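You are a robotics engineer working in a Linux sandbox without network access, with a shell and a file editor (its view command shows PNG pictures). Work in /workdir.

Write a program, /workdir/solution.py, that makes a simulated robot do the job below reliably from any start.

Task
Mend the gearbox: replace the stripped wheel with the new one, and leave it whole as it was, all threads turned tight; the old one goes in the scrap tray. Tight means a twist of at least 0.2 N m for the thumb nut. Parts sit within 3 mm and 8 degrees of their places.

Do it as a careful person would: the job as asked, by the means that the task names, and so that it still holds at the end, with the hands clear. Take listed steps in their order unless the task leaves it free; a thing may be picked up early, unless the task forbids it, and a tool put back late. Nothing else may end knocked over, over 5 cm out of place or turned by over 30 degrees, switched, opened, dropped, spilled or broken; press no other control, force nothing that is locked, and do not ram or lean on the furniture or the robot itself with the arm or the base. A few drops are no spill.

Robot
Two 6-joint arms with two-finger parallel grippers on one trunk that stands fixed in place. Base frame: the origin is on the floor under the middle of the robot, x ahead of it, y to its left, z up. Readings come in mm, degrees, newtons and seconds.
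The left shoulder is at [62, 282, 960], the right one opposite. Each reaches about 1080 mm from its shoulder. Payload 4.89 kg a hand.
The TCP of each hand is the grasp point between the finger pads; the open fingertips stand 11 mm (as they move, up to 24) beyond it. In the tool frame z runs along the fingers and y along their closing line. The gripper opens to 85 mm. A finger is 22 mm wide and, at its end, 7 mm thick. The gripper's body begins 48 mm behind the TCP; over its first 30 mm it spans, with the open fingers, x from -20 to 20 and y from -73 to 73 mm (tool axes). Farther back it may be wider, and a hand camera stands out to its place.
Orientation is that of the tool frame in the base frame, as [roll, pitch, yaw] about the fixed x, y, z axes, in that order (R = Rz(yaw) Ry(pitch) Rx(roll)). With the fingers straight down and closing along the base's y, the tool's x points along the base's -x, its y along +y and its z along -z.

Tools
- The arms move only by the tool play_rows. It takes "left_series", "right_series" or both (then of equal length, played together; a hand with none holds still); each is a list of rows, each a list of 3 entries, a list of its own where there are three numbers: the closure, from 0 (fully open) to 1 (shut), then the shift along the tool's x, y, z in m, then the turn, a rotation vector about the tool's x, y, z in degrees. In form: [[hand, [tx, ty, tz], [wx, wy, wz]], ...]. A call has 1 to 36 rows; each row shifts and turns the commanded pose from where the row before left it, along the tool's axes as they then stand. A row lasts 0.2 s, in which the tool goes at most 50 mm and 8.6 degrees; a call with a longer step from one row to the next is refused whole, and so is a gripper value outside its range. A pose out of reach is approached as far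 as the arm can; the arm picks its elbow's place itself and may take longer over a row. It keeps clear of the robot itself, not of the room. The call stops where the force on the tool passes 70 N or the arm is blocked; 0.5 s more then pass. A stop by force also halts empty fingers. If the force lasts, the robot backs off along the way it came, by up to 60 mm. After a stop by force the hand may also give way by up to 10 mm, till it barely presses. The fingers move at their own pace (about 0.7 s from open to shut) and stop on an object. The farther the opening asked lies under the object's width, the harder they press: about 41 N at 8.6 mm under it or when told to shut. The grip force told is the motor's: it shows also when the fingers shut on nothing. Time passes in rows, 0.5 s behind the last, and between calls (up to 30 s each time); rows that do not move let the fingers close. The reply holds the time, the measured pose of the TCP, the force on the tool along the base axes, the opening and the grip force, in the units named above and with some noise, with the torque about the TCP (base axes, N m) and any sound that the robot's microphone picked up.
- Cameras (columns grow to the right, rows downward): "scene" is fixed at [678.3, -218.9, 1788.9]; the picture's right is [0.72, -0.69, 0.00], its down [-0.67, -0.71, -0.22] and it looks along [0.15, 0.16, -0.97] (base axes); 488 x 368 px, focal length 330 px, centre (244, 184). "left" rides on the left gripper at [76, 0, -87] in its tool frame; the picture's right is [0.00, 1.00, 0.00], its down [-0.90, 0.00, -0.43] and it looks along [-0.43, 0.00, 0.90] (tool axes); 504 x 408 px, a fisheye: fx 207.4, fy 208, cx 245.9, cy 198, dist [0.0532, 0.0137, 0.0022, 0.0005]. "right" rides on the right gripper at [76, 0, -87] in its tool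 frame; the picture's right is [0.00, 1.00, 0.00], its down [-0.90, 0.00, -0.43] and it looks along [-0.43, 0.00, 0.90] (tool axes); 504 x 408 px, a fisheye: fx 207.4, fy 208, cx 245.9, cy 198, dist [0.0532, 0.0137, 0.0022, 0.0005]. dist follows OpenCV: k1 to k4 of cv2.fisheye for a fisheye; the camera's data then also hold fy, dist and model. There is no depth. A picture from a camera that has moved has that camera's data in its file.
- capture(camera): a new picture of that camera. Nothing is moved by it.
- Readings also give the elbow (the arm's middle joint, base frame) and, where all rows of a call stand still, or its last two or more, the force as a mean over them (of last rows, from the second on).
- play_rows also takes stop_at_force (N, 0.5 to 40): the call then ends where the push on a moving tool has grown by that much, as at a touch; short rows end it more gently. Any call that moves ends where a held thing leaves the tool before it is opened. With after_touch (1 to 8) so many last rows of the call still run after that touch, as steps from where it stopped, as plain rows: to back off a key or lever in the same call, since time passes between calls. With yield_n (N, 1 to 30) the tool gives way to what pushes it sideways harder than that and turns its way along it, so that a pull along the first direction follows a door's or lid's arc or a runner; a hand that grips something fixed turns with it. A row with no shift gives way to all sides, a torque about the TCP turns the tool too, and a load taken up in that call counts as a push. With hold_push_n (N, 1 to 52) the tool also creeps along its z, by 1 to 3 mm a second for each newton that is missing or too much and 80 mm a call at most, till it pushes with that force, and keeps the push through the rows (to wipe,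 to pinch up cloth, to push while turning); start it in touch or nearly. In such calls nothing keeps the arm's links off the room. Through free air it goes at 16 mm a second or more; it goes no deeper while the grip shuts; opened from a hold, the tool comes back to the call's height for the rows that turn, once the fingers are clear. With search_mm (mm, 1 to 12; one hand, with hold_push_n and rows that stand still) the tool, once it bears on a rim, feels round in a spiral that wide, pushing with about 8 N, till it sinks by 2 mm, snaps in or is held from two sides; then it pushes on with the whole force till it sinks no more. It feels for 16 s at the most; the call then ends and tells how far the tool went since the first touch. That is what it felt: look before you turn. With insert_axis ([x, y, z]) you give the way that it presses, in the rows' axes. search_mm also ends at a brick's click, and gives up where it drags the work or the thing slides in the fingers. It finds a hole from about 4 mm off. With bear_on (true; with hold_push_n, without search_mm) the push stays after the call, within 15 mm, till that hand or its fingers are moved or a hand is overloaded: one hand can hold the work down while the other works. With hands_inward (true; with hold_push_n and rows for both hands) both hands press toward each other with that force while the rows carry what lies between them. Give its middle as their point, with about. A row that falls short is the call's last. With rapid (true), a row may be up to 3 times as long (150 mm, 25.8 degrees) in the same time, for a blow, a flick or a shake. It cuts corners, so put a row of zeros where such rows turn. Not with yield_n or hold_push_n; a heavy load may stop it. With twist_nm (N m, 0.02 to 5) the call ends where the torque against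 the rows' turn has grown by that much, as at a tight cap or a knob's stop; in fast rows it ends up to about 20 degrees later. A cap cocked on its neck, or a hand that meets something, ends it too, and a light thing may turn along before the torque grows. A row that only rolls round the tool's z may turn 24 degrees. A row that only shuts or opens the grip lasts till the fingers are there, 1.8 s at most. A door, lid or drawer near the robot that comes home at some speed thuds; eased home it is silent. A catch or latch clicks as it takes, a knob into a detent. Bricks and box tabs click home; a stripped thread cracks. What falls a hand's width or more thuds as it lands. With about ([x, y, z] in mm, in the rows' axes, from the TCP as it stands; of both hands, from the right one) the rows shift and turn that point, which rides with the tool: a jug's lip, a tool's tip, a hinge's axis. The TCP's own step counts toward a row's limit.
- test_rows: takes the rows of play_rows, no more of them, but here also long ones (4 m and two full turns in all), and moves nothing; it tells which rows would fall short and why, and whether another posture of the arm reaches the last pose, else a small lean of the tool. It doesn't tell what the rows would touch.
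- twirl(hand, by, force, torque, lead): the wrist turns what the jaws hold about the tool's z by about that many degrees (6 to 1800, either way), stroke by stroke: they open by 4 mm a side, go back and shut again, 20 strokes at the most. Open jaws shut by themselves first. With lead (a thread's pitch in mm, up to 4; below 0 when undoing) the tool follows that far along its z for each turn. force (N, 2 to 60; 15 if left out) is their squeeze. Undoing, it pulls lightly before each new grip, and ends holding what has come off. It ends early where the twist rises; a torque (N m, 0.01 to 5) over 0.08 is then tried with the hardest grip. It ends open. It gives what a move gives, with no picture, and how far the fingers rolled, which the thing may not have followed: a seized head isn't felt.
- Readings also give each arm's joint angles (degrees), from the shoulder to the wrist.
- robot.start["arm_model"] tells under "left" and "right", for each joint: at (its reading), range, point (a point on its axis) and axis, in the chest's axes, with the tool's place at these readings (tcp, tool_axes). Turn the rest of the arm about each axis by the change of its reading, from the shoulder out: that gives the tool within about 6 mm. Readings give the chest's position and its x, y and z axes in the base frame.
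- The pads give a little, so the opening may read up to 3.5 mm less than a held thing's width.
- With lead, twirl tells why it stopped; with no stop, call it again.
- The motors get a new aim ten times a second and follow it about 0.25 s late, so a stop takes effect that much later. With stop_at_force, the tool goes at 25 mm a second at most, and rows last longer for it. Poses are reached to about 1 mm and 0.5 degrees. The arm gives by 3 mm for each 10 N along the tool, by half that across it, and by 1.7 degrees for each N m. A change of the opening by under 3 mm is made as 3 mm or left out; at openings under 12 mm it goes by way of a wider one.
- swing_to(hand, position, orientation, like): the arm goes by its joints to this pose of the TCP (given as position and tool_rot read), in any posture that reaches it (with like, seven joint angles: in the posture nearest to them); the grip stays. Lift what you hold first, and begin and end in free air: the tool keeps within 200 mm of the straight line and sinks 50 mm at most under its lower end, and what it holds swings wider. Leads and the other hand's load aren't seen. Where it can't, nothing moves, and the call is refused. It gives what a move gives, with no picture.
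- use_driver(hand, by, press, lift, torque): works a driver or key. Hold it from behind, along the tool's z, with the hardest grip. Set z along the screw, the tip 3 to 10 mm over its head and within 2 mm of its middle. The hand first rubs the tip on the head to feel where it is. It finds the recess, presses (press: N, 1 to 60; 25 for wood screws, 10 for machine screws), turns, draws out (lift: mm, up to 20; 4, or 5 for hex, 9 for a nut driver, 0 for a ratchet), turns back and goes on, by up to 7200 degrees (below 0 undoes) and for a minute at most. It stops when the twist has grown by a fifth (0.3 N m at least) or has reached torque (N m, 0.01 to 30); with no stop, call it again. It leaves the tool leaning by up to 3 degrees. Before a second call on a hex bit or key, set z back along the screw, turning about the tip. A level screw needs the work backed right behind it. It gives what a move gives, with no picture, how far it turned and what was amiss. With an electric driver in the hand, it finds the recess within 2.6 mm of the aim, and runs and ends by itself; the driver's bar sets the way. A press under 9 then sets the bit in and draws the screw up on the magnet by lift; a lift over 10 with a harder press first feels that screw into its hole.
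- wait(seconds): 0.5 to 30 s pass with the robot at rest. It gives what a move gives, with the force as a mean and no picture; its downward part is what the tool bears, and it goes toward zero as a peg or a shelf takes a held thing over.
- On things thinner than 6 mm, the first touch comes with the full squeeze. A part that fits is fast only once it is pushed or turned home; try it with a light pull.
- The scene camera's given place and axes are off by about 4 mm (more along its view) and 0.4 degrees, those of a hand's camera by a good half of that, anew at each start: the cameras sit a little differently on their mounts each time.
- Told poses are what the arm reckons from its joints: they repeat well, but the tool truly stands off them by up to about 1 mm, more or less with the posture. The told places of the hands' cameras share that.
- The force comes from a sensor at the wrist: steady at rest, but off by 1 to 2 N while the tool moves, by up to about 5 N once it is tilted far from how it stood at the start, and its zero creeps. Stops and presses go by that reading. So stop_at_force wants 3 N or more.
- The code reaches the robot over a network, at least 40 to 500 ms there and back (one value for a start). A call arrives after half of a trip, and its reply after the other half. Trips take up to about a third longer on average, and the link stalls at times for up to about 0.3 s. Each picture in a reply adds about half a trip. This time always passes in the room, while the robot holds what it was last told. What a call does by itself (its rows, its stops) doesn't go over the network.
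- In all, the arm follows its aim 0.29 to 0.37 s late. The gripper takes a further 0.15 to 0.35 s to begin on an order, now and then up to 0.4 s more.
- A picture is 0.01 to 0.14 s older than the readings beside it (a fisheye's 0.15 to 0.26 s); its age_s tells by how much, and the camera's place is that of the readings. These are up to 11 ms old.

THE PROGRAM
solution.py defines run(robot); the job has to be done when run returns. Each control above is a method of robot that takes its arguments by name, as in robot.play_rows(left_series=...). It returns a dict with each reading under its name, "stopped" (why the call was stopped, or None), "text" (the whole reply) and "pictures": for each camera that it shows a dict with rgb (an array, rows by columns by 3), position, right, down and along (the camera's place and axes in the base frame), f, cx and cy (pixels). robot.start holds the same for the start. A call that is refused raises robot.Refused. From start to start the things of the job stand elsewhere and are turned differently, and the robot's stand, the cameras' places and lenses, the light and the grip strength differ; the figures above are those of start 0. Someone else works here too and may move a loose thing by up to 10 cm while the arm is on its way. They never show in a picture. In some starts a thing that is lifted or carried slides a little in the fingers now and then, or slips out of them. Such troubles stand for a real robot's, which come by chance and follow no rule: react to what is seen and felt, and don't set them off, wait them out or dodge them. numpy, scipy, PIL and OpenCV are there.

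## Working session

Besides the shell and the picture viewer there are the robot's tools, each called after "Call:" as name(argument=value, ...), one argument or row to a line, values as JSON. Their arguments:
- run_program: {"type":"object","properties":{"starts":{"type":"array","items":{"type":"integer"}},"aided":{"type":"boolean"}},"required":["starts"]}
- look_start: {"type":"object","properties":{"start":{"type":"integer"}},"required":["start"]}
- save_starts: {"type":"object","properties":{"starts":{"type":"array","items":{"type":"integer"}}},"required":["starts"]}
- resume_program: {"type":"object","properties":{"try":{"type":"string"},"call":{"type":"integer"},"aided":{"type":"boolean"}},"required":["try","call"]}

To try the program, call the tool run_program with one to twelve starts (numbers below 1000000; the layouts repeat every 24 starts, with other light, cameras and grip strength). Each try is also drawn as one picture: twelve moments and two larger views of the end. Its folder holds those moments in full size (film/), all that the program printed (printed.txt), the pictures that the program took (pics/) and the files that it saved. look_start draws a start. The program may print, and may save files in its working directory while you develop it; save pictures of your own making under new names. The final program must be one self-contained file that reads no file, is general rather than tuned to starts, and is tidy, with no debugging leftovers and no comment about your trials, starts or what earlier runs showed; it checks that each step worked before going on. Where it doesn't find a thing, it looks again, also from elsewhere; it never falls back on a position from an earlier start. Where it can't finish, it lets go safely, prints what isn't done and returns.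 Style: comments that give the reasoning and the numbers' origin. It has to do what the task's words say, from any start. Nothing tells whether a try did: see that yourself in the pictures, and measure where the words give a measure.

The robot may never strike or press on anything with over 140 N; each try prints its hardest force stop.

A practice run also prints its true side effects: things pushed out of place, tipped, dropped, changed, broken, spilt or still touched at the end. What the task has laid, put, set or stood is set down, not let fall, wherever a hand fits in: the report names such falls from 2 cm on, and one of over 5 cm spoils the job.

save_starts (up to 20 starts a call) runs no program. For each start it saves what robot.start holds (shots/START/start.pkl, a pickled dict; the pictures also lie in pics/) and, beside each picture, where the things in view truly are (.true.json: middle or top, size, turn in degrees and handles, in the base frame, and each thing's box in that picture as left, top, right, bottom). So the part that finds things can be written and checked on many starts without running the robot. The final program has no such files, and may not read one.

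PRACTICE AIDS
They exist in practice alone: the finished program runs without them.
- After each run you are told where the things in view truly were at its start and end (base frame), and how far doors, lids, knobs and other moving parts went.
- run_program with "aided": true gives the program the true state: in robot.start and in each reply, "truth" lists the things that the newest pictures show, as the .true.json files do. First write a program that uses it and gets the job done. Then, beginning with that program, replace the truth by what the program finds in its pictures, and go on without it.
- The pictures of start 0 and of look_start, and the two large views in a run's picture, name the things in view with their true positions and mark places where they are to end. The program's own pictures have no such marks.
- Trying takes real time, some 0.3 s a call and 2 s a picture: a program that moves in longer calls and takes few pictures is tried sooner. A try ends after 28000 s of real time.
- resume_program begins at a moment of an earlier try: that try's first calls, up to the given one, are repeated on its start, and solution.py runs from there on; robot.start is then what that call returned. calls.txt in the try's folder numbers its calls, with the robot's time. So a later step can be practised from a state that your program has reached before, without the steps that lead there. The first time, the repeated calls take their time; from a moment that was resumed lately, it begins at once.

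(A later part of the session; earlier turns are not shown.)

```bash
        rows = [[closure(self.asked_gap), shift.tolist(), STILL]] * count
        return self.play(rows, stop_at_force=force, **options) is not None

    def set_gap(self, gap):
        self.asked_gap = gap
        self.play([[closure(gap), STILL, STILL]] * 3)

    def settle(self):
        """Stand still and read the force as a mean."""
        self.read(self.robot.wait(seconds=0.5))

    def view(self, table):
        return View(self.robot.capture(camera=self.side)["pictures"][self.side], table, self)

    # ----- the held part -----

    def hold(self, kind, pose):
        self.load = kind
        self.grip = self.axes.T @ (pose[:3] - self.at), pose[3] - self.yaw

    def held_pose(self):
        return np.append(self.at + self.axes @ self.grip[0], self.yaw + self.grip[1])

    def tcp_for(self, point, yaw, lean=0.0):
        """Where the TCP has to be for the held part's origin to lie at a point."""
        return point[:3] - attitude(yaw, lean) @ self.grip[0]

    def release(self, gap):
        self.load = None
        self.set_gap(gap)


E
cat > src/e_job.py <<'E'
# ---------------------------------------------------------------------------------------------
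# The job
# ---------------------------------------------------------------------------------------------

# Over the table: a held part's underside when carried, 8 mm clear of the gearbox's top, and
# the TCP of an empty hand, whose tips then clear it by 13 mm or more.
CARRY, ROAM = BOX_TOP + 8.0, BOX_TOP + 38.0
NUT_FREE_GAP = 34.0     # 4.5 mm beside the nut; the turning fingers stay 9 mm off the boss
NUT_SPIN_GAP = 19.0     # squeezes with about 20 N, ample for a free-running nut
THREAD = 6.3            # a nut set on its stud stands this far over its seat
STROKE = 325.0          # nearly the whole range of the last joint
TIGHT = 0.2             # asked by the task
TIGHTEN_TO = 0.38       # leaves room for the torque reading's noise of 0.03 N m
STEADY_PUSH = 20.0      # the housing alone turns at 0.19 N m; under this push at over 0.6


class Job:
    def __init__(self, robot):
        self.robot = robot
        self.hands = [Hand(robot, "left"), Hand(robot, "right")]
        self.worker, self.helper = self.hands
        self.table = TABLE
        self.bare = np.zeros(GRID.shape[:2], bool)      # cells last seen as bare table
        self.box = None             # pose of the housing
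        self.home = None            # where the housing is to be left
        self.covered = True
        self.lying = {}             # name -> pose of the things on the table
        self.kinds = {}             # name -> kind of those things

    # ----- looking -----

    def other(self, hand):
        return self.hands[hand is self.hands[0]]

    def rest(self, hand):
        """Out of the way, at a height from which its camera overlooks its half of the table."""
        to = np.array([700.0, hand.sign * 290.0, self.table + 300.0])
        if apart(hand.at, to) > 20.0 or abs(hand.at[2] - to[2]) > 20.0:
            hand.travel(to, 0.0, 20.0, self.table + ROAM, gap=None if hand.load else OPEN, rest=2)

    def picture(self, hand):
        """A new view from a hand, which also brings the map of bare table up to date."""
        view = hand.view(self.table)
        if hand.load:
            middle = place(hand.held_pose(), hand.load.middle + [0.0, 0.0, hand.load.face])
            view.hidden.append((middle, 1.3 * hand.load.radius))
        colours, seen = from_above(view, self.table)
        self.bare[seen] = is_table(colours)[seen]
        return view

    def survey(self, again=0):
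        """Views of the whole table: from both hands, from elsewhere each time, and the scene's."""
        views = []
        for hand in sorted(self.hands, key=lambda h: h.at[2]):
            self.rest(hand)
        for hand in self.hands:
            if again:
                shift = np.array([[60.0, -hand.sign * 150.0, -40.0], [0.0, hand.sign * 120.0, 40.0]])
                hand.go(hand.at + shift[again % 2 - 1], 0.0, 30.0 - 20.0 * (again % 2), rest=2)
            views.append(self.picture(hand))
            self.rest(hand)
        views.append(View(self.robot.capture(camera="scene")["pictures"]["scene"], self.table))
        # A tall thing hides the table behind it from one camera only, so pool the views.
        votes = np.zeros(self.bare.shape)
        for view in views:
            colours, seen = from_above(view, self.table)
            votes += seen * np.where(is_table(colours), 1.0, -0.9)
        self.bare = votes > 0
        return views

    def look_pose(self, hand, point, ahead, height, yaw=None):
        """A pose in reach with the point `height` past the TCP and `ahead` toward the camera,
        where the fingers hide none of it; upright and near the present yaw if that can be."""
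        easy = hand.easy_yaw(point)
        yaw = hand.yaw if yaw is None else yaw
        yaws = sorted([yaw, *(easy + np.arange(-150.0, 151.0, 15.0))], key=lambda y: abs(y - yaw))
        for lean in (0.0, 15.0, 30.0, 45.0) if not hand.load else (round(hand.lean / 5.0) * 5.0,):
            for yaw in yaws:
                tcp = point - attitude(yaw, lean) @ [ahead, 0.0, height]
                tcp[2] = max(tcp[2], self.floor(hand))
                if hand.reaches(tcp, yaw, lean, FULL_STRETCH):
                    return tcp, yaw, lean
        return None

    def floor(self, hand):
        """The lowest height at which the TCP may travel."""
        return self.table + (CARRY + hand.load.depth if hand.load else ROAM)

    def look(self, hand, kind, guess, span=8.0, yaw_span=10.0, yaw=None, height=0.0):
        """Go over a thing and measure its pose. Returns the pose or None, and the view."""
        point = place(guess, kind.middle + [0.0, 0.0, kind.face])
        ahead = 45.0 + (0.0 if not hand.load else 10.0 + hand.load.radius)
        where = self.look_pose(hand, point, ahead, 50.0 + height, yaw)
        if where is None:
            return None, None
        self.make_way(hand)
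        # A picture is up to 0.26 s old, so the arm stands for two rows first.
        hand.travel(*where, self.floor(hand), gap=None if hand.load else OPEN, rest=2)
        view = self.picture(hand)
        pose, agreement = fit(view, kind, guess, span, yaw_span)
        if agreement < kind.agreement:
            # It may have been moved a little and still be in this picture.
            for _, xy in sorted(blobs(view, kind, guess[2]), key=lambda b: apart(b[1], point))[:2]:
                if apart(xy, point) < 130.0 and not self.taken(xy, kind, guess):
                    pose, agreement = fit(view, kind, self.pose_at(kind, xy, guess[2]), 10.0, 180.0)
                    if agreement >= kind.agreement:
                        break
        if agreement < kind.agreement:
            return None, view
        if apart(place(pose, kind.middle), point) > 20.0:       # seen at a slant: look squarely
            return self.look(hand, kind, pose, 6.0, 6.0, yaw, height)
        return pose, view

    def make_way(self, hand):
        self.rest(self.other(hand))

    @staticmethod
    def pose_at(kind, xy, z):
        return np.append(at_height(xy, z) - kind.middle, 0.0)

    def taken(self, xy, kind, but):
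        """Is this the place of another known thing than the one last seen at `but`?"""
        things = [(place(pose, self.kinds[name].middle), self.kinds[name].radius)
                  for name, pose in self.lying.items() if but is None or apart(pose, but) > 1.0]
        if self.box is not None and kind is not HOUSING and (kind is not COVER or not self.covered):
            things.append((place(self.box, BOX_MIDDLE), 60.0))
        return any(apart(xy, middle) < radius for middle, radius in things)

    def nearer(self, point):
        return min(self.hands, key=lambda hand: apart(point, hand.base))

    def search(self, kind, z, last=None, hand=None):
        """Find a thing anywhere on the table: spot it from afar, then make sure from close by."""
        for again in range(3):
            spots = sorted((b for view in self.survey(again) for b in blobs(view, kind, z)),
                           key=lambda b: -b[0])
            tried = []
            for _, xy in spots:
                if self.taken(xy, kind, last) or any(apart(xy, t) < 25.0 for t in tried) or len(tried) > 3:
                    continue
                tried.append(xy)
                guess = self.pose_at(kind, xy, z)
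                for looker in ([hand] if hand else []) + [self.nearer(xy)]:
                    pose, view = self.look(looker, kind, guess, 14.0, 180.0, height=kind.stand_off)
                    if pose is not None:
                        return pose
                    if view is not None:
                        break
        raise Unfinished(f"the {kind.name} is nowhere to be seen")

    def find(self, name, hand, yaw=None):
        """Measure a thing on the table with this hand's camera, searching if it is gone."""
        kind = self.kinds[name]
        pose = None
        if name in self.lying:
            pose = self.look(hand, kind, self.lying[name], 10.0, 180.0, yaw, kind.stand_off)[0]
        if pose is None:
            pose = self.search(kind, self.table, self.lying.get(name), hand)
        self.lying[name] = pose
        return pose

    def find_box(self, yaw=None, moved_by_me=False):
        """Measure the gearbox with the worker's camera, by its cover or by its open top."""
        kind, up = (COVER, HOUSING_TOP) if self.covered else (HOUSING, 0.0)
        lift = np.array([0.0, 0.0, up, 0.0])
        pose, view = self.look(self.worker, kind, self.box + lift, 8.0, 15.0, yaw)
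        if pose is None:
            found = self.search(kind, self.table + up, hand=self.worker)
            pose, view = self.look(self.worker, kind, found, yaw=yaw)
            if pose is None:
                raise Unfinished("the worker's camera does not make out the gearbox")
        pose = pose - lift
        pose[3] = self.box[3] + wrap(pose[3] - self.box[3])
        if apart(pose, self.box) > 15.0 and not moved_by_me:
            self.home = self.home + pose - self.box     # someone else wants it there now
        self.box = pose
        return view

    # ----- getting ready -----

    def prepare(self):
        """Find the things, choose the worker, feel the table and calibrate the worker's camera."""
        self.kinds = {"new wheel": NEW_WHEEL, "tray": TRAY}
        views = self.survey()
        for name, kind in self.kinds.items():
            spots = [b for view in views for b in blobs(view, kind, self.table)]
            if spots:
                self.lying[name] = self.pose_at(kind, max(spots, key=lambda b: b[0])[1], self.table)
        spots = [b for view in views for b in blobs(view, COVER, self.table + HOUSING_TOP)]
        cover = None
        if spots:
            xy = max(spots, key=lambda b: b[0])[1]
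            guess = self.pose_at(COVER, xy, self.table + HOUSING_TOP)
            cover = self.look(self.nearer(xy), COVER, guess, 14.0, 180.0, height=30.0)[0]
        if cover is None:
            cover = self.search(COVER, self.table + HOUSING_TOP)
        self.box = cover - [0.0, 0.0, HOUSING_TOP, 0.0]
        self.home = self.box.copy()
        self.worker = min(self.hands, key=lambda hand: self.box_stretch(hand, self.box))
        self.helper = self.other(self.worker)
        self.feel_table()
        self.find_box()
        self.bring_box_into_reach()
        self.calibrate()

    def box_stretch(self, hand, box):
        """The most that the arm has to stretch for a nut carried over its stud."""
        return max(hand.stretch(stud + [0.0, 0.0, CARRY + NUT.depth]) for stud in place(box, STUDS))

    def feel_table(self):
        hand = self.worker
        for _ in range(3):
            spot = self.free_spot([hand], 45.0)
            self.make_way(hand)
            hand.travel(at_height(spot, self.table + ROAM), None, 0.0, self.floor(hand), gap=NUT.width)
            hand.feel_to(self.table + 40.0, step=5.0)
            touched = hand.feel_to(self.table + 10.0)
            height = hand.at[2] - tip_length(hand.gap)
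            hand.go(at_height(hand.at, self.table + ROAM))
            if touched and abs(height - self.table) < 12.0:     # else it met a thing, or nothing
                for pose in (self.box, self.home, *self.lying.values()):
                    pose[2] = height
                self.table = height
                return
            self.survey()
        raise Unfinished("the table was not felt where it is seen")

    def calibrate(self):
        """The camera sits some 2 mm off its told place, twice what the fits allow."""
        hand = self.worker
        for _ in range(3):
            easy = hand.easy_yaw(self.box[:3])
            views, poses = [], []
            for yaw, height in ((135.0, 0.0), (45.0, 0.0), (0.0, 90.0), (-45.0, 0.0), (-135.0, 0.0)):
                guess = self.box + [0.0, 0.0, HOUSING_TOP, 0.0]
                pose, view = self.look(hand, COVER, guess, yaw=easy + yaw, height=height)
                if pose is not None:
                    views.append(view)
                    poses.append(pose + [0.0, 0.0, 0.0, guess[3] - pose[3] + wrap(pose[3] - guess[3])])
            if len(views) >= 4 and np.ptp(poses, axis=0)[:2].max() < 15.0:
                mount, pose, miss = fit_mount(views, COVER, poses)
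                if miss < 0.4:
                    hand.mount, self.box = mount, pose - [0.0, 0.0, HOUSING_TOP, 0.0]
                    return
            self.find_box()
        raise Unfinished("the hand camera could not be calibrated")

    def bring_box_into_reach(self):
        """A nut can only be turned by an upright hand; draw the box nearer if one is too far."""
        if self.box_stretch(self.worker, self.box) < WORK_STRETCH + 3.0:
            return
        inward = bearing(self.worker.base - self.box[:3])
        for distance, swerve in itertools.product(np.arange(10.0, 170.0, 5.0), (0, 25, -25, 50, -50)):
            box = self.box + np.append(distance * heading(inward + swerve), 0.0)
            if self.box_stretch(self.worker, box) < WORK_STRETCH - 3.0 and self.room_for_box(box):
                return self.slide_box(box)
        raise Unfinished("there is no room for the gearbox within reach")

    def room_for_box(self, box):
        return all(apart(place(box, part), place(pose, self.kinds[name].middle))
                   > radius + 1.25 * self.kinds[name].radius
                   for name, pose in self.lying.items() for part, radius in ((BOX_MIDDLE, 80.0), (EYE, 22.0)))

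    def slide_box(self, to):
        """Slide the gearbox on the table: shut, by its boss between the nuts; open, by two studs' width."""
        hand = self.worker
        boss = self.box + [0.0, 0.0, HOUSING_TOP, 0.0]
        yaw, lean = self.grasp_attitude(hand, COVER, [boss, to + boss - self.box], self.box[3] + 90.0)
        if yaw is None:
            raise Unfinished("the gearbox is out of reach")
        self.grasp(hand, COVER, boss, yaw, lean)
        yaw += to[3] - self.box[3]
        # It slides at about 3 N; four times that means that something is in its way.
        hand.move(at_height(hand.tcp_for(to, yaw, lean), hand.aim_at[2]), yaw, step=4.0, stop_at_force=12.0)
        self.box = np.append(at_height(hand.held_pose(), self.table), hand.held_pose()[3])
        hand.release(COVER.width + 14.0)
        self.find_box(moved_by_me=True)

    # ----- picking and laying down -----

    def free_spot(self, hands, room, near=None):
        """The nearest place with `room` of bare table all round that these hands reach upright."""
        bare = ndimage.binary_closing(self.bare, iterations=1)      # single cells are grain
        things = [(place(pose, self.kinds[name].middle), 1.25 * self.kinds[name].radius)
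                  for name, pose in self.lying.items()]
        for box in (self.box, self.home):
            things += [(place(box, BOX_MIDDLE), 80.0), (place(box, EYE), 22.0)]
        for middle, radius in things:
            bare &= np.linalg.norm(GRID - middle[:2], axis=-1) > radius
        clear = ndimage.distance_transform_edt(np.pad(bare, 1))[1:-1, 1:-1] * CELL
        near = place(self.box, BOX_MIDDLE) if near is None else near
        spots = GRID[::2, ::2][clear[::2, ::2] > room]
        for xy in spots[np.argsort(np.linalg.norm(spots - near[:2], axis=1))]:
            # The margin on the reach lets the hand look at the thing and set it down off its middle.
            if all(hand.stretch(at_height(xy, self.table + 115.0)) < WORK_STRETCH - 25.0 for hand in hands):
                return at_height(xy, self.table)
        return None

    @staticmethod
    def grasp_point(kind, pose, yaw, lean):
        """The pads' last 16 mm do the holding, so lean about their middle, 16.5 mm past the TCP."""
        pads = pose[:3] + [0.0, 0.0, kind.depth - 16.5 + 6.0 * np.sin(np.radians(abs(lean)))]
        return pads - 16.5 * attitude(yaw, lean)[:, 2]

    def grasp_attitude(self, hand, kind, poses, across=None):
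        """The least lean, and a yaw, with which the hand reaches a part at all of these poses.

        `across` asks for that yaw or its opposite.
        """
        far = max(poses, key=lambda pose: apart(pose, hand.base))
        easy = hand.easy_yaw(far[:3])
        for lean in (0.0, 10.0, 20.0, 30.0, 40.0):
            yaw = easy if across is None or lean else easy + wrap(across - easy, 180.0)
            points = [self.grasp_point(kind, pose, yaw, lean) for pose in poses]
            if all(hand.reaches(at_height(p, self.table + CARRY + kind.depth), yaw, lean, WORK_STRETCH + 4.0)
                   for p in points):
                return yaw, lean
        return None, None

    def grasp(self, hand, kind, pose, yaw, lean=0.0):
        """Shut the fingers on a part. Raises Slipped if they do not find it there."""
        tcp = self.grasp_point(kind, pose, yaw, lean)
        slack = 14.0 if hand.mount.any() else 22.0      # more for a camera that is not calibrated
        self.make_way(hand)
        hand.travel(tcp + [0.0, 0.0, 24.0], yaw, lean, self.floor(hand), gap=kind.width + slack)
        blocked = hand.feel_to(tcp[2] + 4.0, step=5.0)
        if not blocked:
            hand.align(tcp + [0.0, 0.0, 3.0], yaw)
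            hand.feel_to(tcp[2])
            hand.set_gap(SHUT)
        if blocked or abs(hand.gap - kind.width) > 3.5:
            hand.release(kind.width + slack)
            raise Slipped(kind.name)
        # Shutting has centred the part between the pads.
        across = hand.axes[:, 1]
        hand.hold(kind, pose + np.append(across * ((hand.at - pose[:3]) @ across), 0.0))

    def lift(self, hand):
        """Draw the held part straight up; parts weigh 2.2 N at most, so 9 N means it is caught."""
        free = self.floor(hand)
        if hand.feel_to(min(hand.at[2] + 30.0, free), force=9.0, step=3.0):
            if hand.feel_to(free, force=9.0, yield_n=1.5):
                raise Unfinished(f"the {hand.load.name} is stuck")

    def set_down(self, hand, point, yaw=None):
        """Lower the held part until what lies at that height bears it, and let go.

        Returns the part's pose, or None if it met something else first.
        """
        kind, lean = hand.load, round(hand.lean / 5.0) * 5.0
        yaw = hand.yaw if yaw is None else yaw
        tcp = hand.tcp_for(point, yaw, lean)
        hand.travel(at_height(tcp, self.floor(hand)), yaw, lean, self.floor(hand))
        force = 6.0 if kind is COVER else 4.0       # the table first takes over the cover's 2.2 N
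        touched = hand.feel_to(tcp[2] + 6.0, force, step=5.0) or hand.feel_to(tcp[2] - 6.0, force)
        if not touched or hand.at[2] > tcp[2] + 12.0:
            return None
        pose = np.append(at_height(hand.held_pose(), point[2]), hand.held_pose()[3])
        hand.release(kind.width + 14.0)
        hand.go(at_height(hand.aim_at, self.table + ROAM), step=20.0)
        return pose

    def park(self, name, hand, hands=None, near=None):
        """Lay the held part on bare table."""
        kind = self.kinds[name] = hand.load
        self.lying.pop(name, None)
        # The cover's corners reach 80 mm from its middle; beside the small parts the
        # gripper's links need 55 mm.
        room = 95.0 if kind is COVER else 60.0
        for attempt in range(4):
            spot = self.free_spot(hands or [hand], room, near)
            if spot is not None:
                pose = self.set_down(hand, spot - turn(hand.held_pose()[3]) @ kind.middle)
                if pose is not None:
                    self.lying[name] = pose
                    return
            self.survey(attempt)
        raise Unfinished(f"there is no free place for the {kind.name}")

    def fetch(self, name, yaw=None):
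        """Take a part from the table with the worker upright, after drawing it near if need be.

        `yaw` gives the hand's yaw from the part's pose.
        """
        kind, hand = self.kinds[name], self.worker
        for _ in range(3):
            last = self.lying.get(name)
            looker = hand if last is None or self.grasp_attitude(hand, kind, [last])[1] == 0.0 else self.nearer(last)
            pose = self.find(name, looker)
            if self.grasp_attitude(hand, kind, [pose])[1] != 0.0:
                self.ferry(name, self.nearer(pose), hand)
            elif looker is hand:
                self.grasp(hand, kind, pose, yaw(pose) if yaw else hand.easy_yaw(pose[:3]))
                del self.lying[name]
                return
        raise Unfinished(f"the {kind.name} does not come within reach")

    def ferry(self, name, hand, for_hand):
        """Carry a part, leaning as far as needed, to where another hand can take it upright."""
        kind, pose = self.kinds[name], self.lying[name]
        yaw, lean = self.grasp_attitude(hand, kind, [pose])
        if yaw is None:
            raise Unfinished(f"the {kind.name} is out of reach")
        self.grasp(hand, kind, pose, yaw, lean)
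        self.lift(hand)
        self.park(name, hand, [hand, for_hand], pose)

    def measure_held(self, hand, view=None):
        """Where the held part shows in the hand's picture, if it hangs as deep as it was taken."""
        view = view or hand.view(self.table)
        view.hidden.clear()
        pose, agreement = fit(view, hand.load, hand.held_pose(), 2.5, 3.0)
        return pose if agreement > 0.35 else None

    # ----- fitting parts together -----

    def seat(self, local, blocked_above, yaw, push):
        """Lower the held part into its place in the gearbox.

        local: that place in the gearbox's frame; blocked_above: how far over it the part stands
        when it has missed and bears on a rim. The chamfers take about 1 mm of error, so after
        a miss the neighbouring places are tried 1.3 mm apart.
        """
        hand = self.worker
        tcp = hand.tcp_for(place(self.box, local), yaw)
        hand.travel(tcp + [0.0, 0.0, blocked_above + 5.0], yaw, 0.0, self.floor(hand), step=15.0)
        shifts = [np.zeros(3)] + [r * heading(a) for r, step in ((1.3, 60), (2.5, 30)) for a in range(0, 360, step)]
        for shift in shifts:
            hand.align(tcp + shift + [0.0, 0.0, blocked_above + 2.5], yaw)
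            if not hand.feel_to(tcp[2] - 5.0, force=6.0):
                return False
            for _ in range(3):
                if not 1.3 < hand.at[2] - tcp[2] < blocked_above - 2.0:
                    break
                # It is on a chamfer: push harder, and let that steer the hand.
                hand.feel_to(tcp[2] - 4.0, force=push, step=1.0, yield_n=1.0)
            if abs(hand.at[2] - tcp[2]) <= 1.3:
                return True
            hand.move(at_height(hand.aim_at, tcp[2] + blocked_above + 2.5), step=5.0)
        return False

    def install(self, name, local, blocked_above, push=12.0):
        """Take a part from the table and seat it in the gearbox."""
        kind, hand = self.kinds[name], self.worker

        def pick_yaw(pose):
            """The cover is gripped along its length, where its weight cannot tip it; the wheel
            so that the turn to its place is shared between the two ends of the way."""
            easy = hand.easy_yaw(pose[:3])
            if kind is COVER:
                return easy + wrap(pose[3] + wrap(self.box[3] - pose[3]) / 2 - easy, 180.0) - wrap(self.box[3] - pose[3]) / 2
            return easy - (wrap(self.box[3] - pose[3], 180.0) / 2 if kind.symmetry else 0.0)

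        for _ in range(6):
            try:
                self.bring_box_into_reach()
                self.fetch(name, pick_yaw)
                taken = self.measure_held(hand)
                if taken is not None:
                    hand.hold(kind, taken)
                self.lift(hand)
                yaw = hand.yaw + (wrap(self.box[3] - hand.held_pose()[3], kind.symmetry) if kind.symmetry else 0.0)
                view = self.find_box(yaw)
                now = self.measure_held(hand, view)
                if now is not None and apart(now, hand.held_pose()) < 1.0:
                    yaw += wrap(self.box[3] - (now[3] - hand.yaw) - yaw, kind.symmetry) if kind.symmetry else 0.0
                    if self.seat(local, blocked_above, yaw, push):
                        pose = hand.held_pose()
                        hand.release(NUT_FREE_GAP if kind is NUT else kind.width + 14.0)
                        return pose
                # It has slid in the fingers or does not go in: take it afresh.
                self.park(name, hand)
            except Slipped:
                self.recover(name)
        raise Unfinished(f"the {kind.name} does not go into its place")

    def recover(self, name):
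        """After a slip or an empty grasp: open the hands; the next look finds the part."""
        for hand in self.hands:
            if hand.load:
                self.kinds[name] = hand.load
                self.lying[name] = np.append(at_height(hand.held_pose(), self.table), hand.held_pose()[3])
                hand.load = None
                hand.go(at_height(hand.at, max(hand.at[2], self.table + ROAM)))

    def remove(self, name, kind, up):
        """Take the part that lies `up` over the table on the wheel's axis out of the gearbox."""
        hand = self.worker
        for _ in range(3):
            self.find_box()
            self.bring_box_into_reach()
            pose = self.box + [0.0, 0.0, up, 0.0]
            yaw, _ = self.grasp_attitude(hand, kind, [pose], self.box[3] if kind is COVER else None)
            try:
                self.grasp(hand, kind, pose, yaw)
            except Slipped:
                continue
            self.kinds[name] = kind
            self.lift(hand)
            return
        raise Unfinished(f"the {kind.name} cannot be gripped")

    # ----- nuts -----

    def plan_steadying(self, stud, sweep):
        """Ways for the helper to press on the cover while the worker turns a nut by `sweep`.

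        Returns (helper's TCP, yaw, lean, worker's first yaw), the roomiest first.
        """
        worker, helper = self.worker, self.helper
        nut = place(self.box, stud + [0.0, 0.0, COVER_TOP + NUT.depth])
        easy = worker.easy_yaw(nut)
        firsts = [easy + a - sweep / 2 for a in np.arange(-120.0, 121.0, 30.0) if abs(a) + abs(sweep) / 2 < ROLL_LIMIT]
        swept = np.array([np.vstack([worker.balls(nut, first + s * sweep, 0.0, NUT_FREE_GAP)
                                     for s in (0.0, 0.25, 0.5, 0.75, 1.0)]) for first in firsts])
        # The boss and the nuts, as the balls round them, and points 10 mm inside the cover's edge.
        raised = np.array([np.append(place(self.box, s + [0.0, 0.0, 44.0]), r)
                           for s, r in ((np.zeros(3), 23.0), *((s, 14.0) for s in STUDS))])
        rim = rectangle(BOX_HALF - 10.0, COVER_TOP, BRIGHT, BOX_MIDDLE, corner=4.0, step=12.0)[:, :3]
        plans = []
        for point in place(self.box, rim):
            lever = apart(point, nut)
            natural = helper.easy_yaw(point)
            for swerve, lean in itertools.product(np.arange(-90.0, 91.0, 15.0), (20.0, 30.0)):
                yaw = natural + swerve
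                tcp = point - attitude(yaw, lean) @ [11.0, 0.0, tip_length(SHUT)]    # the tips' low edge
                if lever < 55.0 or not helper.reaches(tcp + [0.0, 0.0, 25.0], yaw, lean):
                    continue
                balls = helper.balls(tcp, yaw, lean, SHUT)
                if clearance(balls, raised) < 3.0:
                    continue
                room = [clearance(balls, s) for s in swept]
                score = min(max(room), 45.0) + 0.1 * lever - 0.05 * abs(swerve)
                plans.append((score, max(room), tcp, yaw, lean, firsts[int(np.argmax(room))]))
        return [plan[2:] for plan in sorted(plans, key=lambda plan: -plan[0]) if plan[1] > 10.0]

    def steady(self, tcp, yaw, lean):
        """Press the cover down with the helper's shut fingertips. False if it cannot get there."""
        hand = self.helper
        over = tcp + [0.0, 0.0, 22.0]
        back = over - 90.0 * attitude(yaw, lean)[:, 2] - 40.0 * heading(yaw)
        hand.move(back, yaw, lean, SHUT)
        if np.linalg.norm(hand.at - back) < 4.0:
            hand.move(over, yaw, lean, step=25.0)
        if np.linalg.norm(hand.at - over) < 4.0:
            hand.settle()
            free = hand.force[2]
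            if hand.feel_to(tcp[2] - 6.0) and abs(hand.at[2] - tcp[2]) < 5.0:
                for _ in range(4):
                    missing = STEADY_PUSH - (hand.force[2] - free)
                    if missing < 4.0:
                        return True
                    # The arm gives by 0.3 mm a newton along the tool and by half that across;
                    # moving so makes the push vertical, and the housing does not slide away.
                    give = hand.axes @ (np.array([0.15, 0.15, 0.3]) * (hand.axes.T @ [0.0, 0.0, -missing]))
                    hand.move(hand.aim_at + give, step=2.0, rest=3)
        self.unsteady()
        return False

    def unsteady(self):
        hand = self.helper
        if hand.at[2] < self.table + ROAM + 60.0:
            hand.move(hand.at + [0.0, 0.0, 22.0], step=8.0)
            hand.move(hand.at - 90.0 * hand.axes[:, 2] - 40.0 * heading(hand.yaw))
        self.rest(hand)

    def find_nut(self, stud, raised=0.0):
        """The middle of the nut on a stud, at the height of the TCP that turns it; or None."""
        view = self.find_box()
        if self.box_stretch(self.worker, self.box) > WORK_STRETCH + 3.0:
            self.bring_box_into_reach()
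            view = self.find_box()
        guess = np.append(place(self.box, stud + [0.0, 0.0, COVER_TOP + raised]), 0.0)
        pose, agreement = fit(view, NUT, guess, 2.0)
        if agreement < 0.5:
            pose = self.look(self.worker, NUT, guess, 2.0)[0]
        if pose is None or apart(pose, guess) > 3.0:
            return None
        return (pose[:3] + guess[:3]) / 2 + [0.0, 0.0, NUT.depth]

    def over_nut(self, tcp, yaw):
        """Open fingers round a nut on its stud. False if they land on something."""
        hand = self.worker
        hand.travel(tcp + [0.0, 0.0, 20.0], yaw, 0.0, self.floor(hand), gap=NUT_FREE_GAP + 3.0)
        if hand.feel_to(tcp[2] + 2.0, step=4.0):
            return False
        hand.align(tcp, yaw)
        return True

    def grip_steadied_nut(self, stud, sweep):
        """Get the worker's hardest grip on a seated nut, with the helper pressing on the cover.

        Returns the worker's TCP and the torque reading's zero.
        """
        hand = self.worker
        for attempt in range(5):
            tcp = self.find_nut(stud)
            plans = self.plan_steadying(stud, sweep) if tcp is not None else []
            if not plans:
                continue
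            *helping, yaw = plans[min(4 * attempt, len(plans) - 1)]
            if not self.over_nut(tcp, yaw) or not self.steady(*helping):
                continue
            zero = self.twist()
            hand.set_gap(SHUT)
            if abs(hand.gap - NUT.width) < 3.0:
                return tcp, zero
            hand.set_gap(NUT_FREE_GAP)
            self.unsteady()
        raise Unfinished("a nut cannot be gripped with the housing held")

    def twist(self, readings=3):
        """The torque about the vertical on the worker; tightening makes it rise."""
        torques = []
        for _ in range(readings):
            self.worker.settle()
            torques.append(self.worker.torque[2])
        return np.mean(torques)

    def stroke(self, tcp, by, row=ROLL_ROW, press=0.0, **options):
        """One stroke on a nut: wind the open hand back, grip, and turn it along its thread.

        Returns how far it turned and whether it was stopped.
        """
        hand = self.worker
        first = hand.easy_yaw(tcp) - np.sign(by) * STROKE / 2
        hand.asked_gap = NUT_FREE_GAP
        hand.play([[closure(NUT_FREE_GAP), STILL, STILL]] + hand.roll_rows(first - hand.yaw + 1e-3, NUT_FREE_GAP))
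        hand.move(tcp, first, rest=2)
        self.free_force = hand.force[2]
        hand.asked_gap = NUT_SPIN_GAP
        rows = [[closure(NUT_SPIN_GAP), STILL, STILL], [closure(NUT_SPIN_GAP), [0.0, 0.0, press / 1000.0], STILL]]
        stopped = hand.play(rows + hand.roll_rows(by, NUT_SPIN_GAP, -PITCH * by / 360.0, row), **options)
        if abs(hand.gap - NUT.width) > 3.0:
            raise Slipped(NUT.name)
        return abs(hand.yaw - first), stopped is not None

    def undo_nut(self, name, stud):
        hand = self.worker
        # The twist is gone 15 degrees after the start; 45 leaves the nut running free.
        tcp, _ = self.grip_steadied_nut(stud, 45.0)
        hand.play(hand.roll_rows(45.0, SHUT, row=5.0))
        hand.set_gap(NUT_FREE_GAP)
        self.unsteady()
        turns = 45.0 / 360.0
        while turns < THREAD / PITCH + 5.0:
            turned, _ = self.stroke(tcp + [0.0, 0.0, min(turns * PITCH, THREAD)], STROKE)
            turns += turned / 360.0
            if turns < THREAD / PITCH - 1.0:
                continue
            # Pull by 1.8 mm: a nut still on its thread holds the arm back with about 5 N.
            hand.move(hand.aim_at + [0.0, 0.0, 1.8], rest=3)
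            if self.free_force - hand.force[2] < 1.8:
                hand.set_gap(SHUT)
                low = hand.at[2]
                if not hand.feel_to(low + 10.0):
                    hand.hold(NUT, np.append(hand.at - [0.0, 0.0, NUT.depth], 0.0))
                    return self.park(name, hand)
                hand.move(at_height(hand.aim_at, low))
            hand.move(hand.aim_at - [0.0, 0.0, 1.8])
        raise Unfinished("a nut does not come off its stud")

    def run_down_nut(self, name, stud):
        """Set a nut on its stud and spin it down until it bears on the cover."""
        hand = self.worker
        pose = self.install(name, stud + [0.0, 0.0, COVER_TOP + THREAD], STUD_TOP - COVER_TOP - THREAD, 8.0)
        seated = at_height(pose, self.table + COVER_TOP + NUT.depth)
        turns, stops = 0.0, 0
        while turns < THREAD / PITCH + 4.0 and stops < 4:
            near = turns > THREAD / PITCH - 1.5
            tcp = seated + [0.0, 0.0, max(THREAD - turns * PITCH, 1.0)]
            # 0.08 N m is well under what turns the housing; near the end go slower, as the stop comes late.
            turned, stopped = self.stroke(tcp, -STROKE, 12.0 if near else ROLL_ROW, press=0.8, twist_nm=0.08)
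            turns += turned / 360.0
            stops += stopped
            if stopped and turns > THREAD / PITCH - 0.7:
                hand.set_gap(NUT_FREE_GAP)
                return
        hand.set_gap(NUT_FREE_GAP)
        raise Unfinished("a nut does not run down its stud")

    def tighten_nut(self, stud):
        hand = self.worker
        sweep = -80.0
        _, zero = self.grip_steadied_nut(stud, sweep)
        first, twist = hand.yaw, 0.0
        for _ in range(30):
            if hand.yaw < first + sweep + 8.0:
                hand.set_gap(NUT_FREE_GAP)
                hand.move(yaw=first)
                hand.set_gap(SHUT)
            # The twist grows by about 0.01 N m a degree.
            by = np.clip((TIGHTEN_TO - twist) / 0.015, 4.0, min(16.0, hand.yaw - first - sweep))
            hand.play(hand.roll_rows(-by, SHUT, row=4.0) + [[closure(SHUT), STILL, STILL]])
            twist = hand.torque[2] - zero
            if twist > TIGHTEN_TO - 0.03:
                twist = self.twist() - zero
                if twist > TIGHTEN_TO - 0.03:
                    break
        hand.set_gap(NUT_FREE_GAP)
        self.unsteady()
        if twist < TIGHT + 0.05:
            raise Unfinished(f"a nut takes only {twist:.2f} N m")
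        print(f"nut tightened to {twist:.2f} N m")

    # ----- the steps -----

    def take_off(self, name, kind, up):
        try:
            self.remove(name, kind, up)
            self.covered = False
            self.park(name, self.worker)
        except Slipped:
            self.recover(name)
            raise Unfinished("slipped")

    def scrap_old_wheel(self):
        name, hand = "old wheel", self.worker
        self.remove(name, OLD_WHEEL, WHEEL_SEAT)
        tray = self.lying["tray"]
        if self.grasp_attitude(hand, OLD_WHEEL, [tray])[1] != 0.0:
            self.park(name, hand, self.hands)
            hand = self.helper
            pose = self.find(name, hand)
            self.grasp(hand, OLD_WHEEL, pose, *self.grasp_attitude(hand, OLD_WHEEL, [pose, tray]))
            del self.lying[name]
            self.lift(hand)
        tray = self.find("tray", hand)
        if self.set_down(hand, tray[:3] + [0.0, 0.0, TRAY_FLOOR]) is None:
            raise Unfinished("tray")

    def put_box_back(self):
        self.find_box()
        if apart(self.box, self.home) > 12.0 or abs(self.box[3] - self.home[3]) > 10.0:
            self.slide_box(self.home)

    def steps(self):
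        nuts = list(zip(("nut 1", "nut 2", "nut 3"), STUDS))
        yield "find the gearbox", self.prepare
        for name, stud in nuts:
            yield f"undo {name}", lambda: self.undo_nut(name, stud)
        yield "take off the cover", lambda: self.take_off("cover", COVER, HOUSING_TOP)
        yield "take off the bush", lambda: self.take_off("bush", BUSH, WHEEL_SEAT + WHEEL_FACE)
        yield "put the stripped wheel in the tray", self.scrap_old_wheel
        yield "put in the new wheel", lambda: self.install("new wheel", [0.0, 0.0, WHEEL_SEAT], 24.0, 15.0)
        yield "put on the bush", lambda: self.install("bush", [0.0, 0.0, WHEEL_SEAT + WHEEL_FACE], 23.4)
        yield "put on the cover", self.put_on_cover
        for name, stud in nuts:
            yield f"run down {name}", lambda: self.run_down_nut(name, stud)
        for name, stud in nuts:
            yield f"tighten {name}", lambda: self.tighten_nut(stud)
        yield "leave the gearbox where it stood", self.put_box_back

    def put_on_cover(self):
        self.install("cover", [0.0, 0.0, HOUSING_TOP], STUD_TOP - HOUSING_TOP)
        self.covered = True


def clearance(balls, others):
    distances = np.linalg.norm(balls[:, None, :3] - others[:, :3], axis=-1)
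    return (distances - balls[:, 3:] - others[:, 3]).min()


def run(robot):
    job = Job(robot)
    for title, step in job.steps():
        print("STEP", title)
        step()
    for hand in job.hands:
        job.rest(hand)
E
python3 - <<'E'
s=open('/workdir/src/b_shapes.py').read()
s=s.replace("middle=(0.0, 0.0, 0.0)):","middle=(0.0, 0.0, 0.0), agreement=0.6, stand_off=0.0):")
s=s.replace("        self.width, self.depth, self.middle = width, depth, np.array(middle)\n","        self.width, self.depth, self.middle = width, depth, np.array(middle)\n        self.agreement, self.stand_off = agreement, stand_off\n")
s=s.replace("    depth: from the TCP down to its underside when held.\n","    depth: from the TCP down to its underside when held; agreement: the share of its edges that\n    must be found; stand_off: how much higher than usual to look at it from.\n")
s=s.replace("is_brown, 22.0, 55.0)","is_brown, 22.0, 55.0,\n                 agreement=0.35)").replace("180, 20.0, 70.0, is_red)","180, 20.0, 70.0, is_red, agreement=0.35, stand_off=70.0)")
open('/workdir/src/b_shapes.py','w').write(s)
E
cat > src/z_dev.py <<'E'


# ===== development wrapper =====
import functools as _ft, traceback as _tb
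np.set_printoptions(precision=2, suppress=True, linewidth=200)
_G={'t':0,'truth':[],'n':0}
_NAMES={'cover':'gear cover','housing':'gear housing','bush':'bronze bush'}
def _truth(kind,pose):
    c=place(pose,kind.middle); t=[x for x in _G['truth'] if x['name']==_NAMES.get(kind.name,kind.name) and 'centre' in x]
    if not t: return ''
    t=min(t,key=lambda x:apart(x['centre'],c))
    return 'err %s dz %.1f yaw %.1f tilt %s'%(c[:2]-t['centre'][:2],pose[2]-t['foot_top_z'][0],wrap(pose[3]-t['yaw'],kind.symmetry) if kind.symmetry else 0,t['tilt'])
class _Robot:
    def __init__(s,r): s.r=r; s.start=r.start; s.Refused=r.Refused
    def __getattr__(s,name):
        f=getattr(s.r,name)
        def g(**kw):
            r=f(**kw); _G['t']=r.get('time',_G['t']); _G['n']+=1
            if name=='capture': _G['truth']=r.get('truth',[])
            extra=[l for l in r['text'].split('\n') if not l.startswith(('time','chest','left','right','truth')) and l.strip()]
            extra=[l for l in extra if 'changed by as much' not in l and 'grew by the amount' not in l and not l.startswith('pictures')]
            if extra: print('   !%.0f #%d %s'%(_G['t'],_G['n'],name),' | '.join(extra)[:300])
            return r
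        return g
_fit=fit
def fit(view,kind,guess,span=5.0,yaw_span=5.0):
    p,q=_fit(view,kind,guess,span,yaw_span); print('   fit%.0f #%d'%(_G['t'],_G['n']),kind.name,p,'q%.2f'%q,_truth(kind,p)); return p,q
_fm=fit_mount
def fit_mount(*a):
    r=_fm(*a); print('   mount',*r); return r
def _log(cls,name,show):
    f=getattr(cls,name)
    @_ft.wraps(f)
    def g(self,*a,**k):
        try: r=f(self,*a,**k)
        except Exception as e:
            print('  %s%.0f raised %r'%(name,_G['t'],e)); raise
        print('  %s %.0f #%d'%(name,_G['t'],_G['n']),show(self,a,k,r)); return r
    setattr(cls,name,g)
_h=lambda h:'%s %s y%.1f l%.1f F%s T%.2f gap%.1f'%(h.side[0],h.at,h.yaw,h.lean,h.force,h.torque[2],h.gap)
_log(Hand,'feel_to',lambda s,a,k,r:'to %.1f %s %s %s'%(a[0],k or '',r,_h(s)))
_log(Hand,'align',lambda s,a,k,r:'%s err %s %.1f'%(s.side[0],s.at-a[0],s.yaw-a[1]))
_log(Job,'stroke',lambda s,a,k,r:'%.0f %s e%s %s'%(*r,s.worker.at-a[0],_h(s.worker)))
_log(Job,'twist',lambda s,a,k,r:'%.3f %s'%(r,_h(s.worker)))
_log(Job,'steady',lambda s,a,k,r:'%s %s %s'%(r,a,_h(s.helper)))
_log(Job,'grasp',lambda s,a,k,r:'%s %s grip %s'%(a[1].name,_h(a[0]),a[0].grip[0]))
_log(Job,'seat',lambda s,a,k,r:'%s'%r)
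_log(Job,'park',lambda s,a,k,r:'%s %s'%(a[0],s.lying.get(a[0])))
_log(Job,'survey',lambda s,a,k,r:'')
_log(Job,'prepare',lambda s,a,k,r:'worker %s table %.1f %s'%(s.worker.side,s.table,s.lying))
_log(Job,'slide_box',lambda s,a,k,r:'%s -> %s'%(a[0],s.box))
_run=run
def run(robot):
    try: _run(_Robot(robot))
    except Exception: print('CRASH',_G['t'],_G['n'],_tb.format_exc()[-900:])
    print('\n'*3+'.'*2500)
E
cat > build.sh <<'E'
#!/bin/bash
cd /workdir; cat src/[a-y]_*.py > clean.py; if [ "$1" = final ]; then cp clean.py solution.py; else cat clean.py src/z_dev.py > solution.py; fi; python3 -m py_compile solution.py
E
chmod +x build.sh; ./build.sh; python3 - <<'E'
from dv import *
import pickle,time
exec(open('/workdir/clean.py').read())
for s in range(20):
    d=pickle.load(open(f'shots/{s}/start.pkl','rb')); rb=types.SimpleNamespace(start=d); J=Job(rb)
    t=[]
    for c in('scene','left','right'): t+=json.load(open(f'shots/{s}/pics/000_{c}.true.json'))['things']
    g=lambda n:[x for x in t if x['name']==n and 'centre' in x]
    out=[]
    vs=[View(d['pictures']['scene'],740)]+[View(d['pictures'][h.side],740,h) for h in J.hands]
    for k,n,z in((COVER,'gear cover',772),(NEW_WHEEL,'new wheel',740),(TRAY,'scrap tray',740)):
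        b=sorted([b for v in vs for b in blobs(v,k,z)],key=lambda b:-b[0])
        out.append(' '.join('%.2f:%s'%(x[0],'%d'%apart(x[1],g(n)[0]['centre']) if g(n) else '?') for x in b[:4]))
    h=g('gear housing')[0]; J.box=np.append(np.array([*h['centre'][:2],740])-turn(h['yaw'])@BOX_MIDDLE,h['yaw'])
    J.worker=min(J.hands,key=lambda h:J.box_stretch(h,J.box)); J.helper=J.other(J.worker)
    res=[]; t0=time.time()
    for st in STUDS:
        p=J.plan_steadying(st,-80.)
        if p:
            tcp,yaw,lean,f=p[0]; nut=place(J.box,st+[0,0,64.5])
            res.append('n%d lev%d y%d l%d room%d'%(len(p),apart(tcp,nut),yaw,lean,min(clearance(J.helper.balls(tcp,yaw,lean,0),J.worker.balls(nut,f-a,0,34)) for a in(0,40,80))))
        else: res.append(None)
    print(s,' | '.join(out),J.worker.side[0],'%d'%J.box_stretch(J.worker,J.box),res)
print(time.time()-t0)
E
```

```text
0 0.63:2 0.44:39 | 1.00:4 1.00:5 1.00:6 0.97:3 | 0.77:8 0.73:15 0.58:14 l 787 [None, None, 'n19 lev88 y55 l30 room28']
1 0.72:7 0.50:24 0.28:393 | 0.99:6 0.99:2 0.94:7 0.94:5 | 0.57:16 0.44:1 0.42:4 r 789 [None, 'n44 lev133 y-95 l30 room46', 'n14 lev88 y-19 l30 room22']
2 0.76:9 0.67:1 0.65:4 0.54:524 | 0.98:1 0.98:3 0.97:6 0.97:6 | 0.83:2 0.54:43 0.54:5 l 756 ['n141 lev133 y33 l30 room51', 'n35 lev133 y111 l30 room46', None]
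3 0.66:5 0.65:3 0.46:301 0.25:39 | 0.95:3 0.93:5 0.91:8 0.39:518 | 0.65:? 0.35:? l 703 ['n37 lev133 y112 l30 room47', None, 'n18 lev88 y35 l30 room26']
4 0.64:4 0.49:24 0.22:13 | 0.97:2 0.97:4 0.97:3 0.97:3 | 0.76:? 0.67:? l 735 ['n147 lev134 y34 l30 room53', 'n52 lev134 y111 l30 room47', None]
5 0.61:24 | 1.00:2 1.00:4 0.88:36 0.83:12 | 0.83:5 0.72:17 0.44:32 r 831 [None, 'n62 lev133 y-63 l30 room47', 'n6 lev79 y-49 l30 room24']
6 0.70:9 0.63:9 0.32:719 0.32:718 | 1.00:7 0.98:8 0.98:9 0.98:11 | 0.89:7 0.57:32 0.27:6 r 805 ['n49 lev127 y-94 l30 room47', 'n132 lev134 y-18 l30 room54', None]
7 0.66:11 0.65:2 0.50:15 0.25:503 | 0.98:5 0.98:1 0.98:1 0.74:512 | 0.55:22 0.49:3 0.42:5 r 742 ['n69 lev133 y-96 l30 room47', 'n152 lev134 y-20 l30 room47', None]
8 0.72:13 0.70:3 0.50:651 | 0.98:13 0.98:10 0.98:8 0.98:5 | 0.87:? 0.56:? 0.42:? r 826 [None, None, 'n18 lev88 y-51 l30 room29']
9 0.69:4 0.57:15 0.37:18 0.34:658 | 1.00:6 1.00:3 0.97:4 0.97:4 | 0.86:4 0.64:6 0.58:10 l 750 ['n31 lev125 y110 l30 room38', None, 'n18 lev88 y34 l30 room27']
10 0.75:4 0.62:9 0.48:421 0.46:17 | 0.99:8 0.99:6 0.77:12 0.48:403 | 0.86:2 0.67:7 0.54:28 l 703 ['n94 lev134 y70 l30 room53', 'n9 lev102 y115 l30 room25', 'n6 lev79 y43 l30 room19']
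11 0.65:4 0.59:10 0.56:523 0.55:9 | 0.99:1 0.98:1 0.98:2 0.98:4 | 0.73:4 0.56:29 0.22:51 l 814 ['n5 lev109 y108 l30 room20', None, 'n22 lev89 y61 l30 room32']
12 0.70:10 0.66:7 0.61:13 | 0.98:7 0.98:3 0.98:5 0.98:5 | 0.88:? 0.83:? 0.33:? l 689 [None, None, 'n15 lev88 y63 l30 room23']
13 0.67:565 0.65:8 0.64:4 0.46:18 | 0.99:4 0.99:3 0.98:5 0.98:7 | 0.86:7 0.75:11 0.48:41 r 742 [None, 'n46 lev134 y-109 l30 room48', 'n17 lev88 y-18 l30 room24']
14 0.67:13 0.39:20 | 1.00:8 1.00:8 1.00:3 0.98:14 | 0.75:8 0.72:13 0.52:10 l 765 ['n87 lev133 y65 l30 room47', 'n2 lev102 y110 l30 room15', 'n6 lev79 y52 l30 room24']
15 0.73:5 0.70:3 0.65:4 | 0.97:2 0.97:4 0.84:9 0.41:231 | 0.85:6 0.74:2 0.47:23 l 745 ['n47 lev134 y108 l30 room48', None, 'n16 lev88 y17 l30 room24']
16 0.78:2 0.70:6 0.70:7 0.66:8 | 0.98:6 0.97:4 0.90:2 0.53:170 | 0.86:8 0.57:26 0.22:1 l 815 ['n95 lev134 y62 l30 room53', 'n11 lev102 y107 l30 room31', 'n6 lev79 y34 l30 room16']
17 0.67:11 0.28:495 | 1.00:7 1.00:5 1.00:5 1.00:5 | 0.79:10 0.61:13 0.43:4 l 805 ['n2 lev109 y81 l30 room16', None, 'n12 lev88 y35 l30 room31']
18 0.71:2 0.58:7 0.40:475 0.25:9 | 0.98:2 0.98:1 0.98:1 0.97:9 | 0.56:? 0.28:? 0.26:? l 716 ['n98 lev133 y66 l30 room50', 'n2 lev102 y111 l30 room18', 'n6 lev79 y53 l30 room23']
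19 0.69:12 0.41:18 0.36:393 0.33:570 | 0.99:4 0.98:3 0.98:3 0.98:7 | 0.86:10 0.85:2 0.55:45 l 814 ['n57 lev133 y64 l30 room45', None, 'n7 lev79 y51 l30 room24']
0.7071630954742432
```

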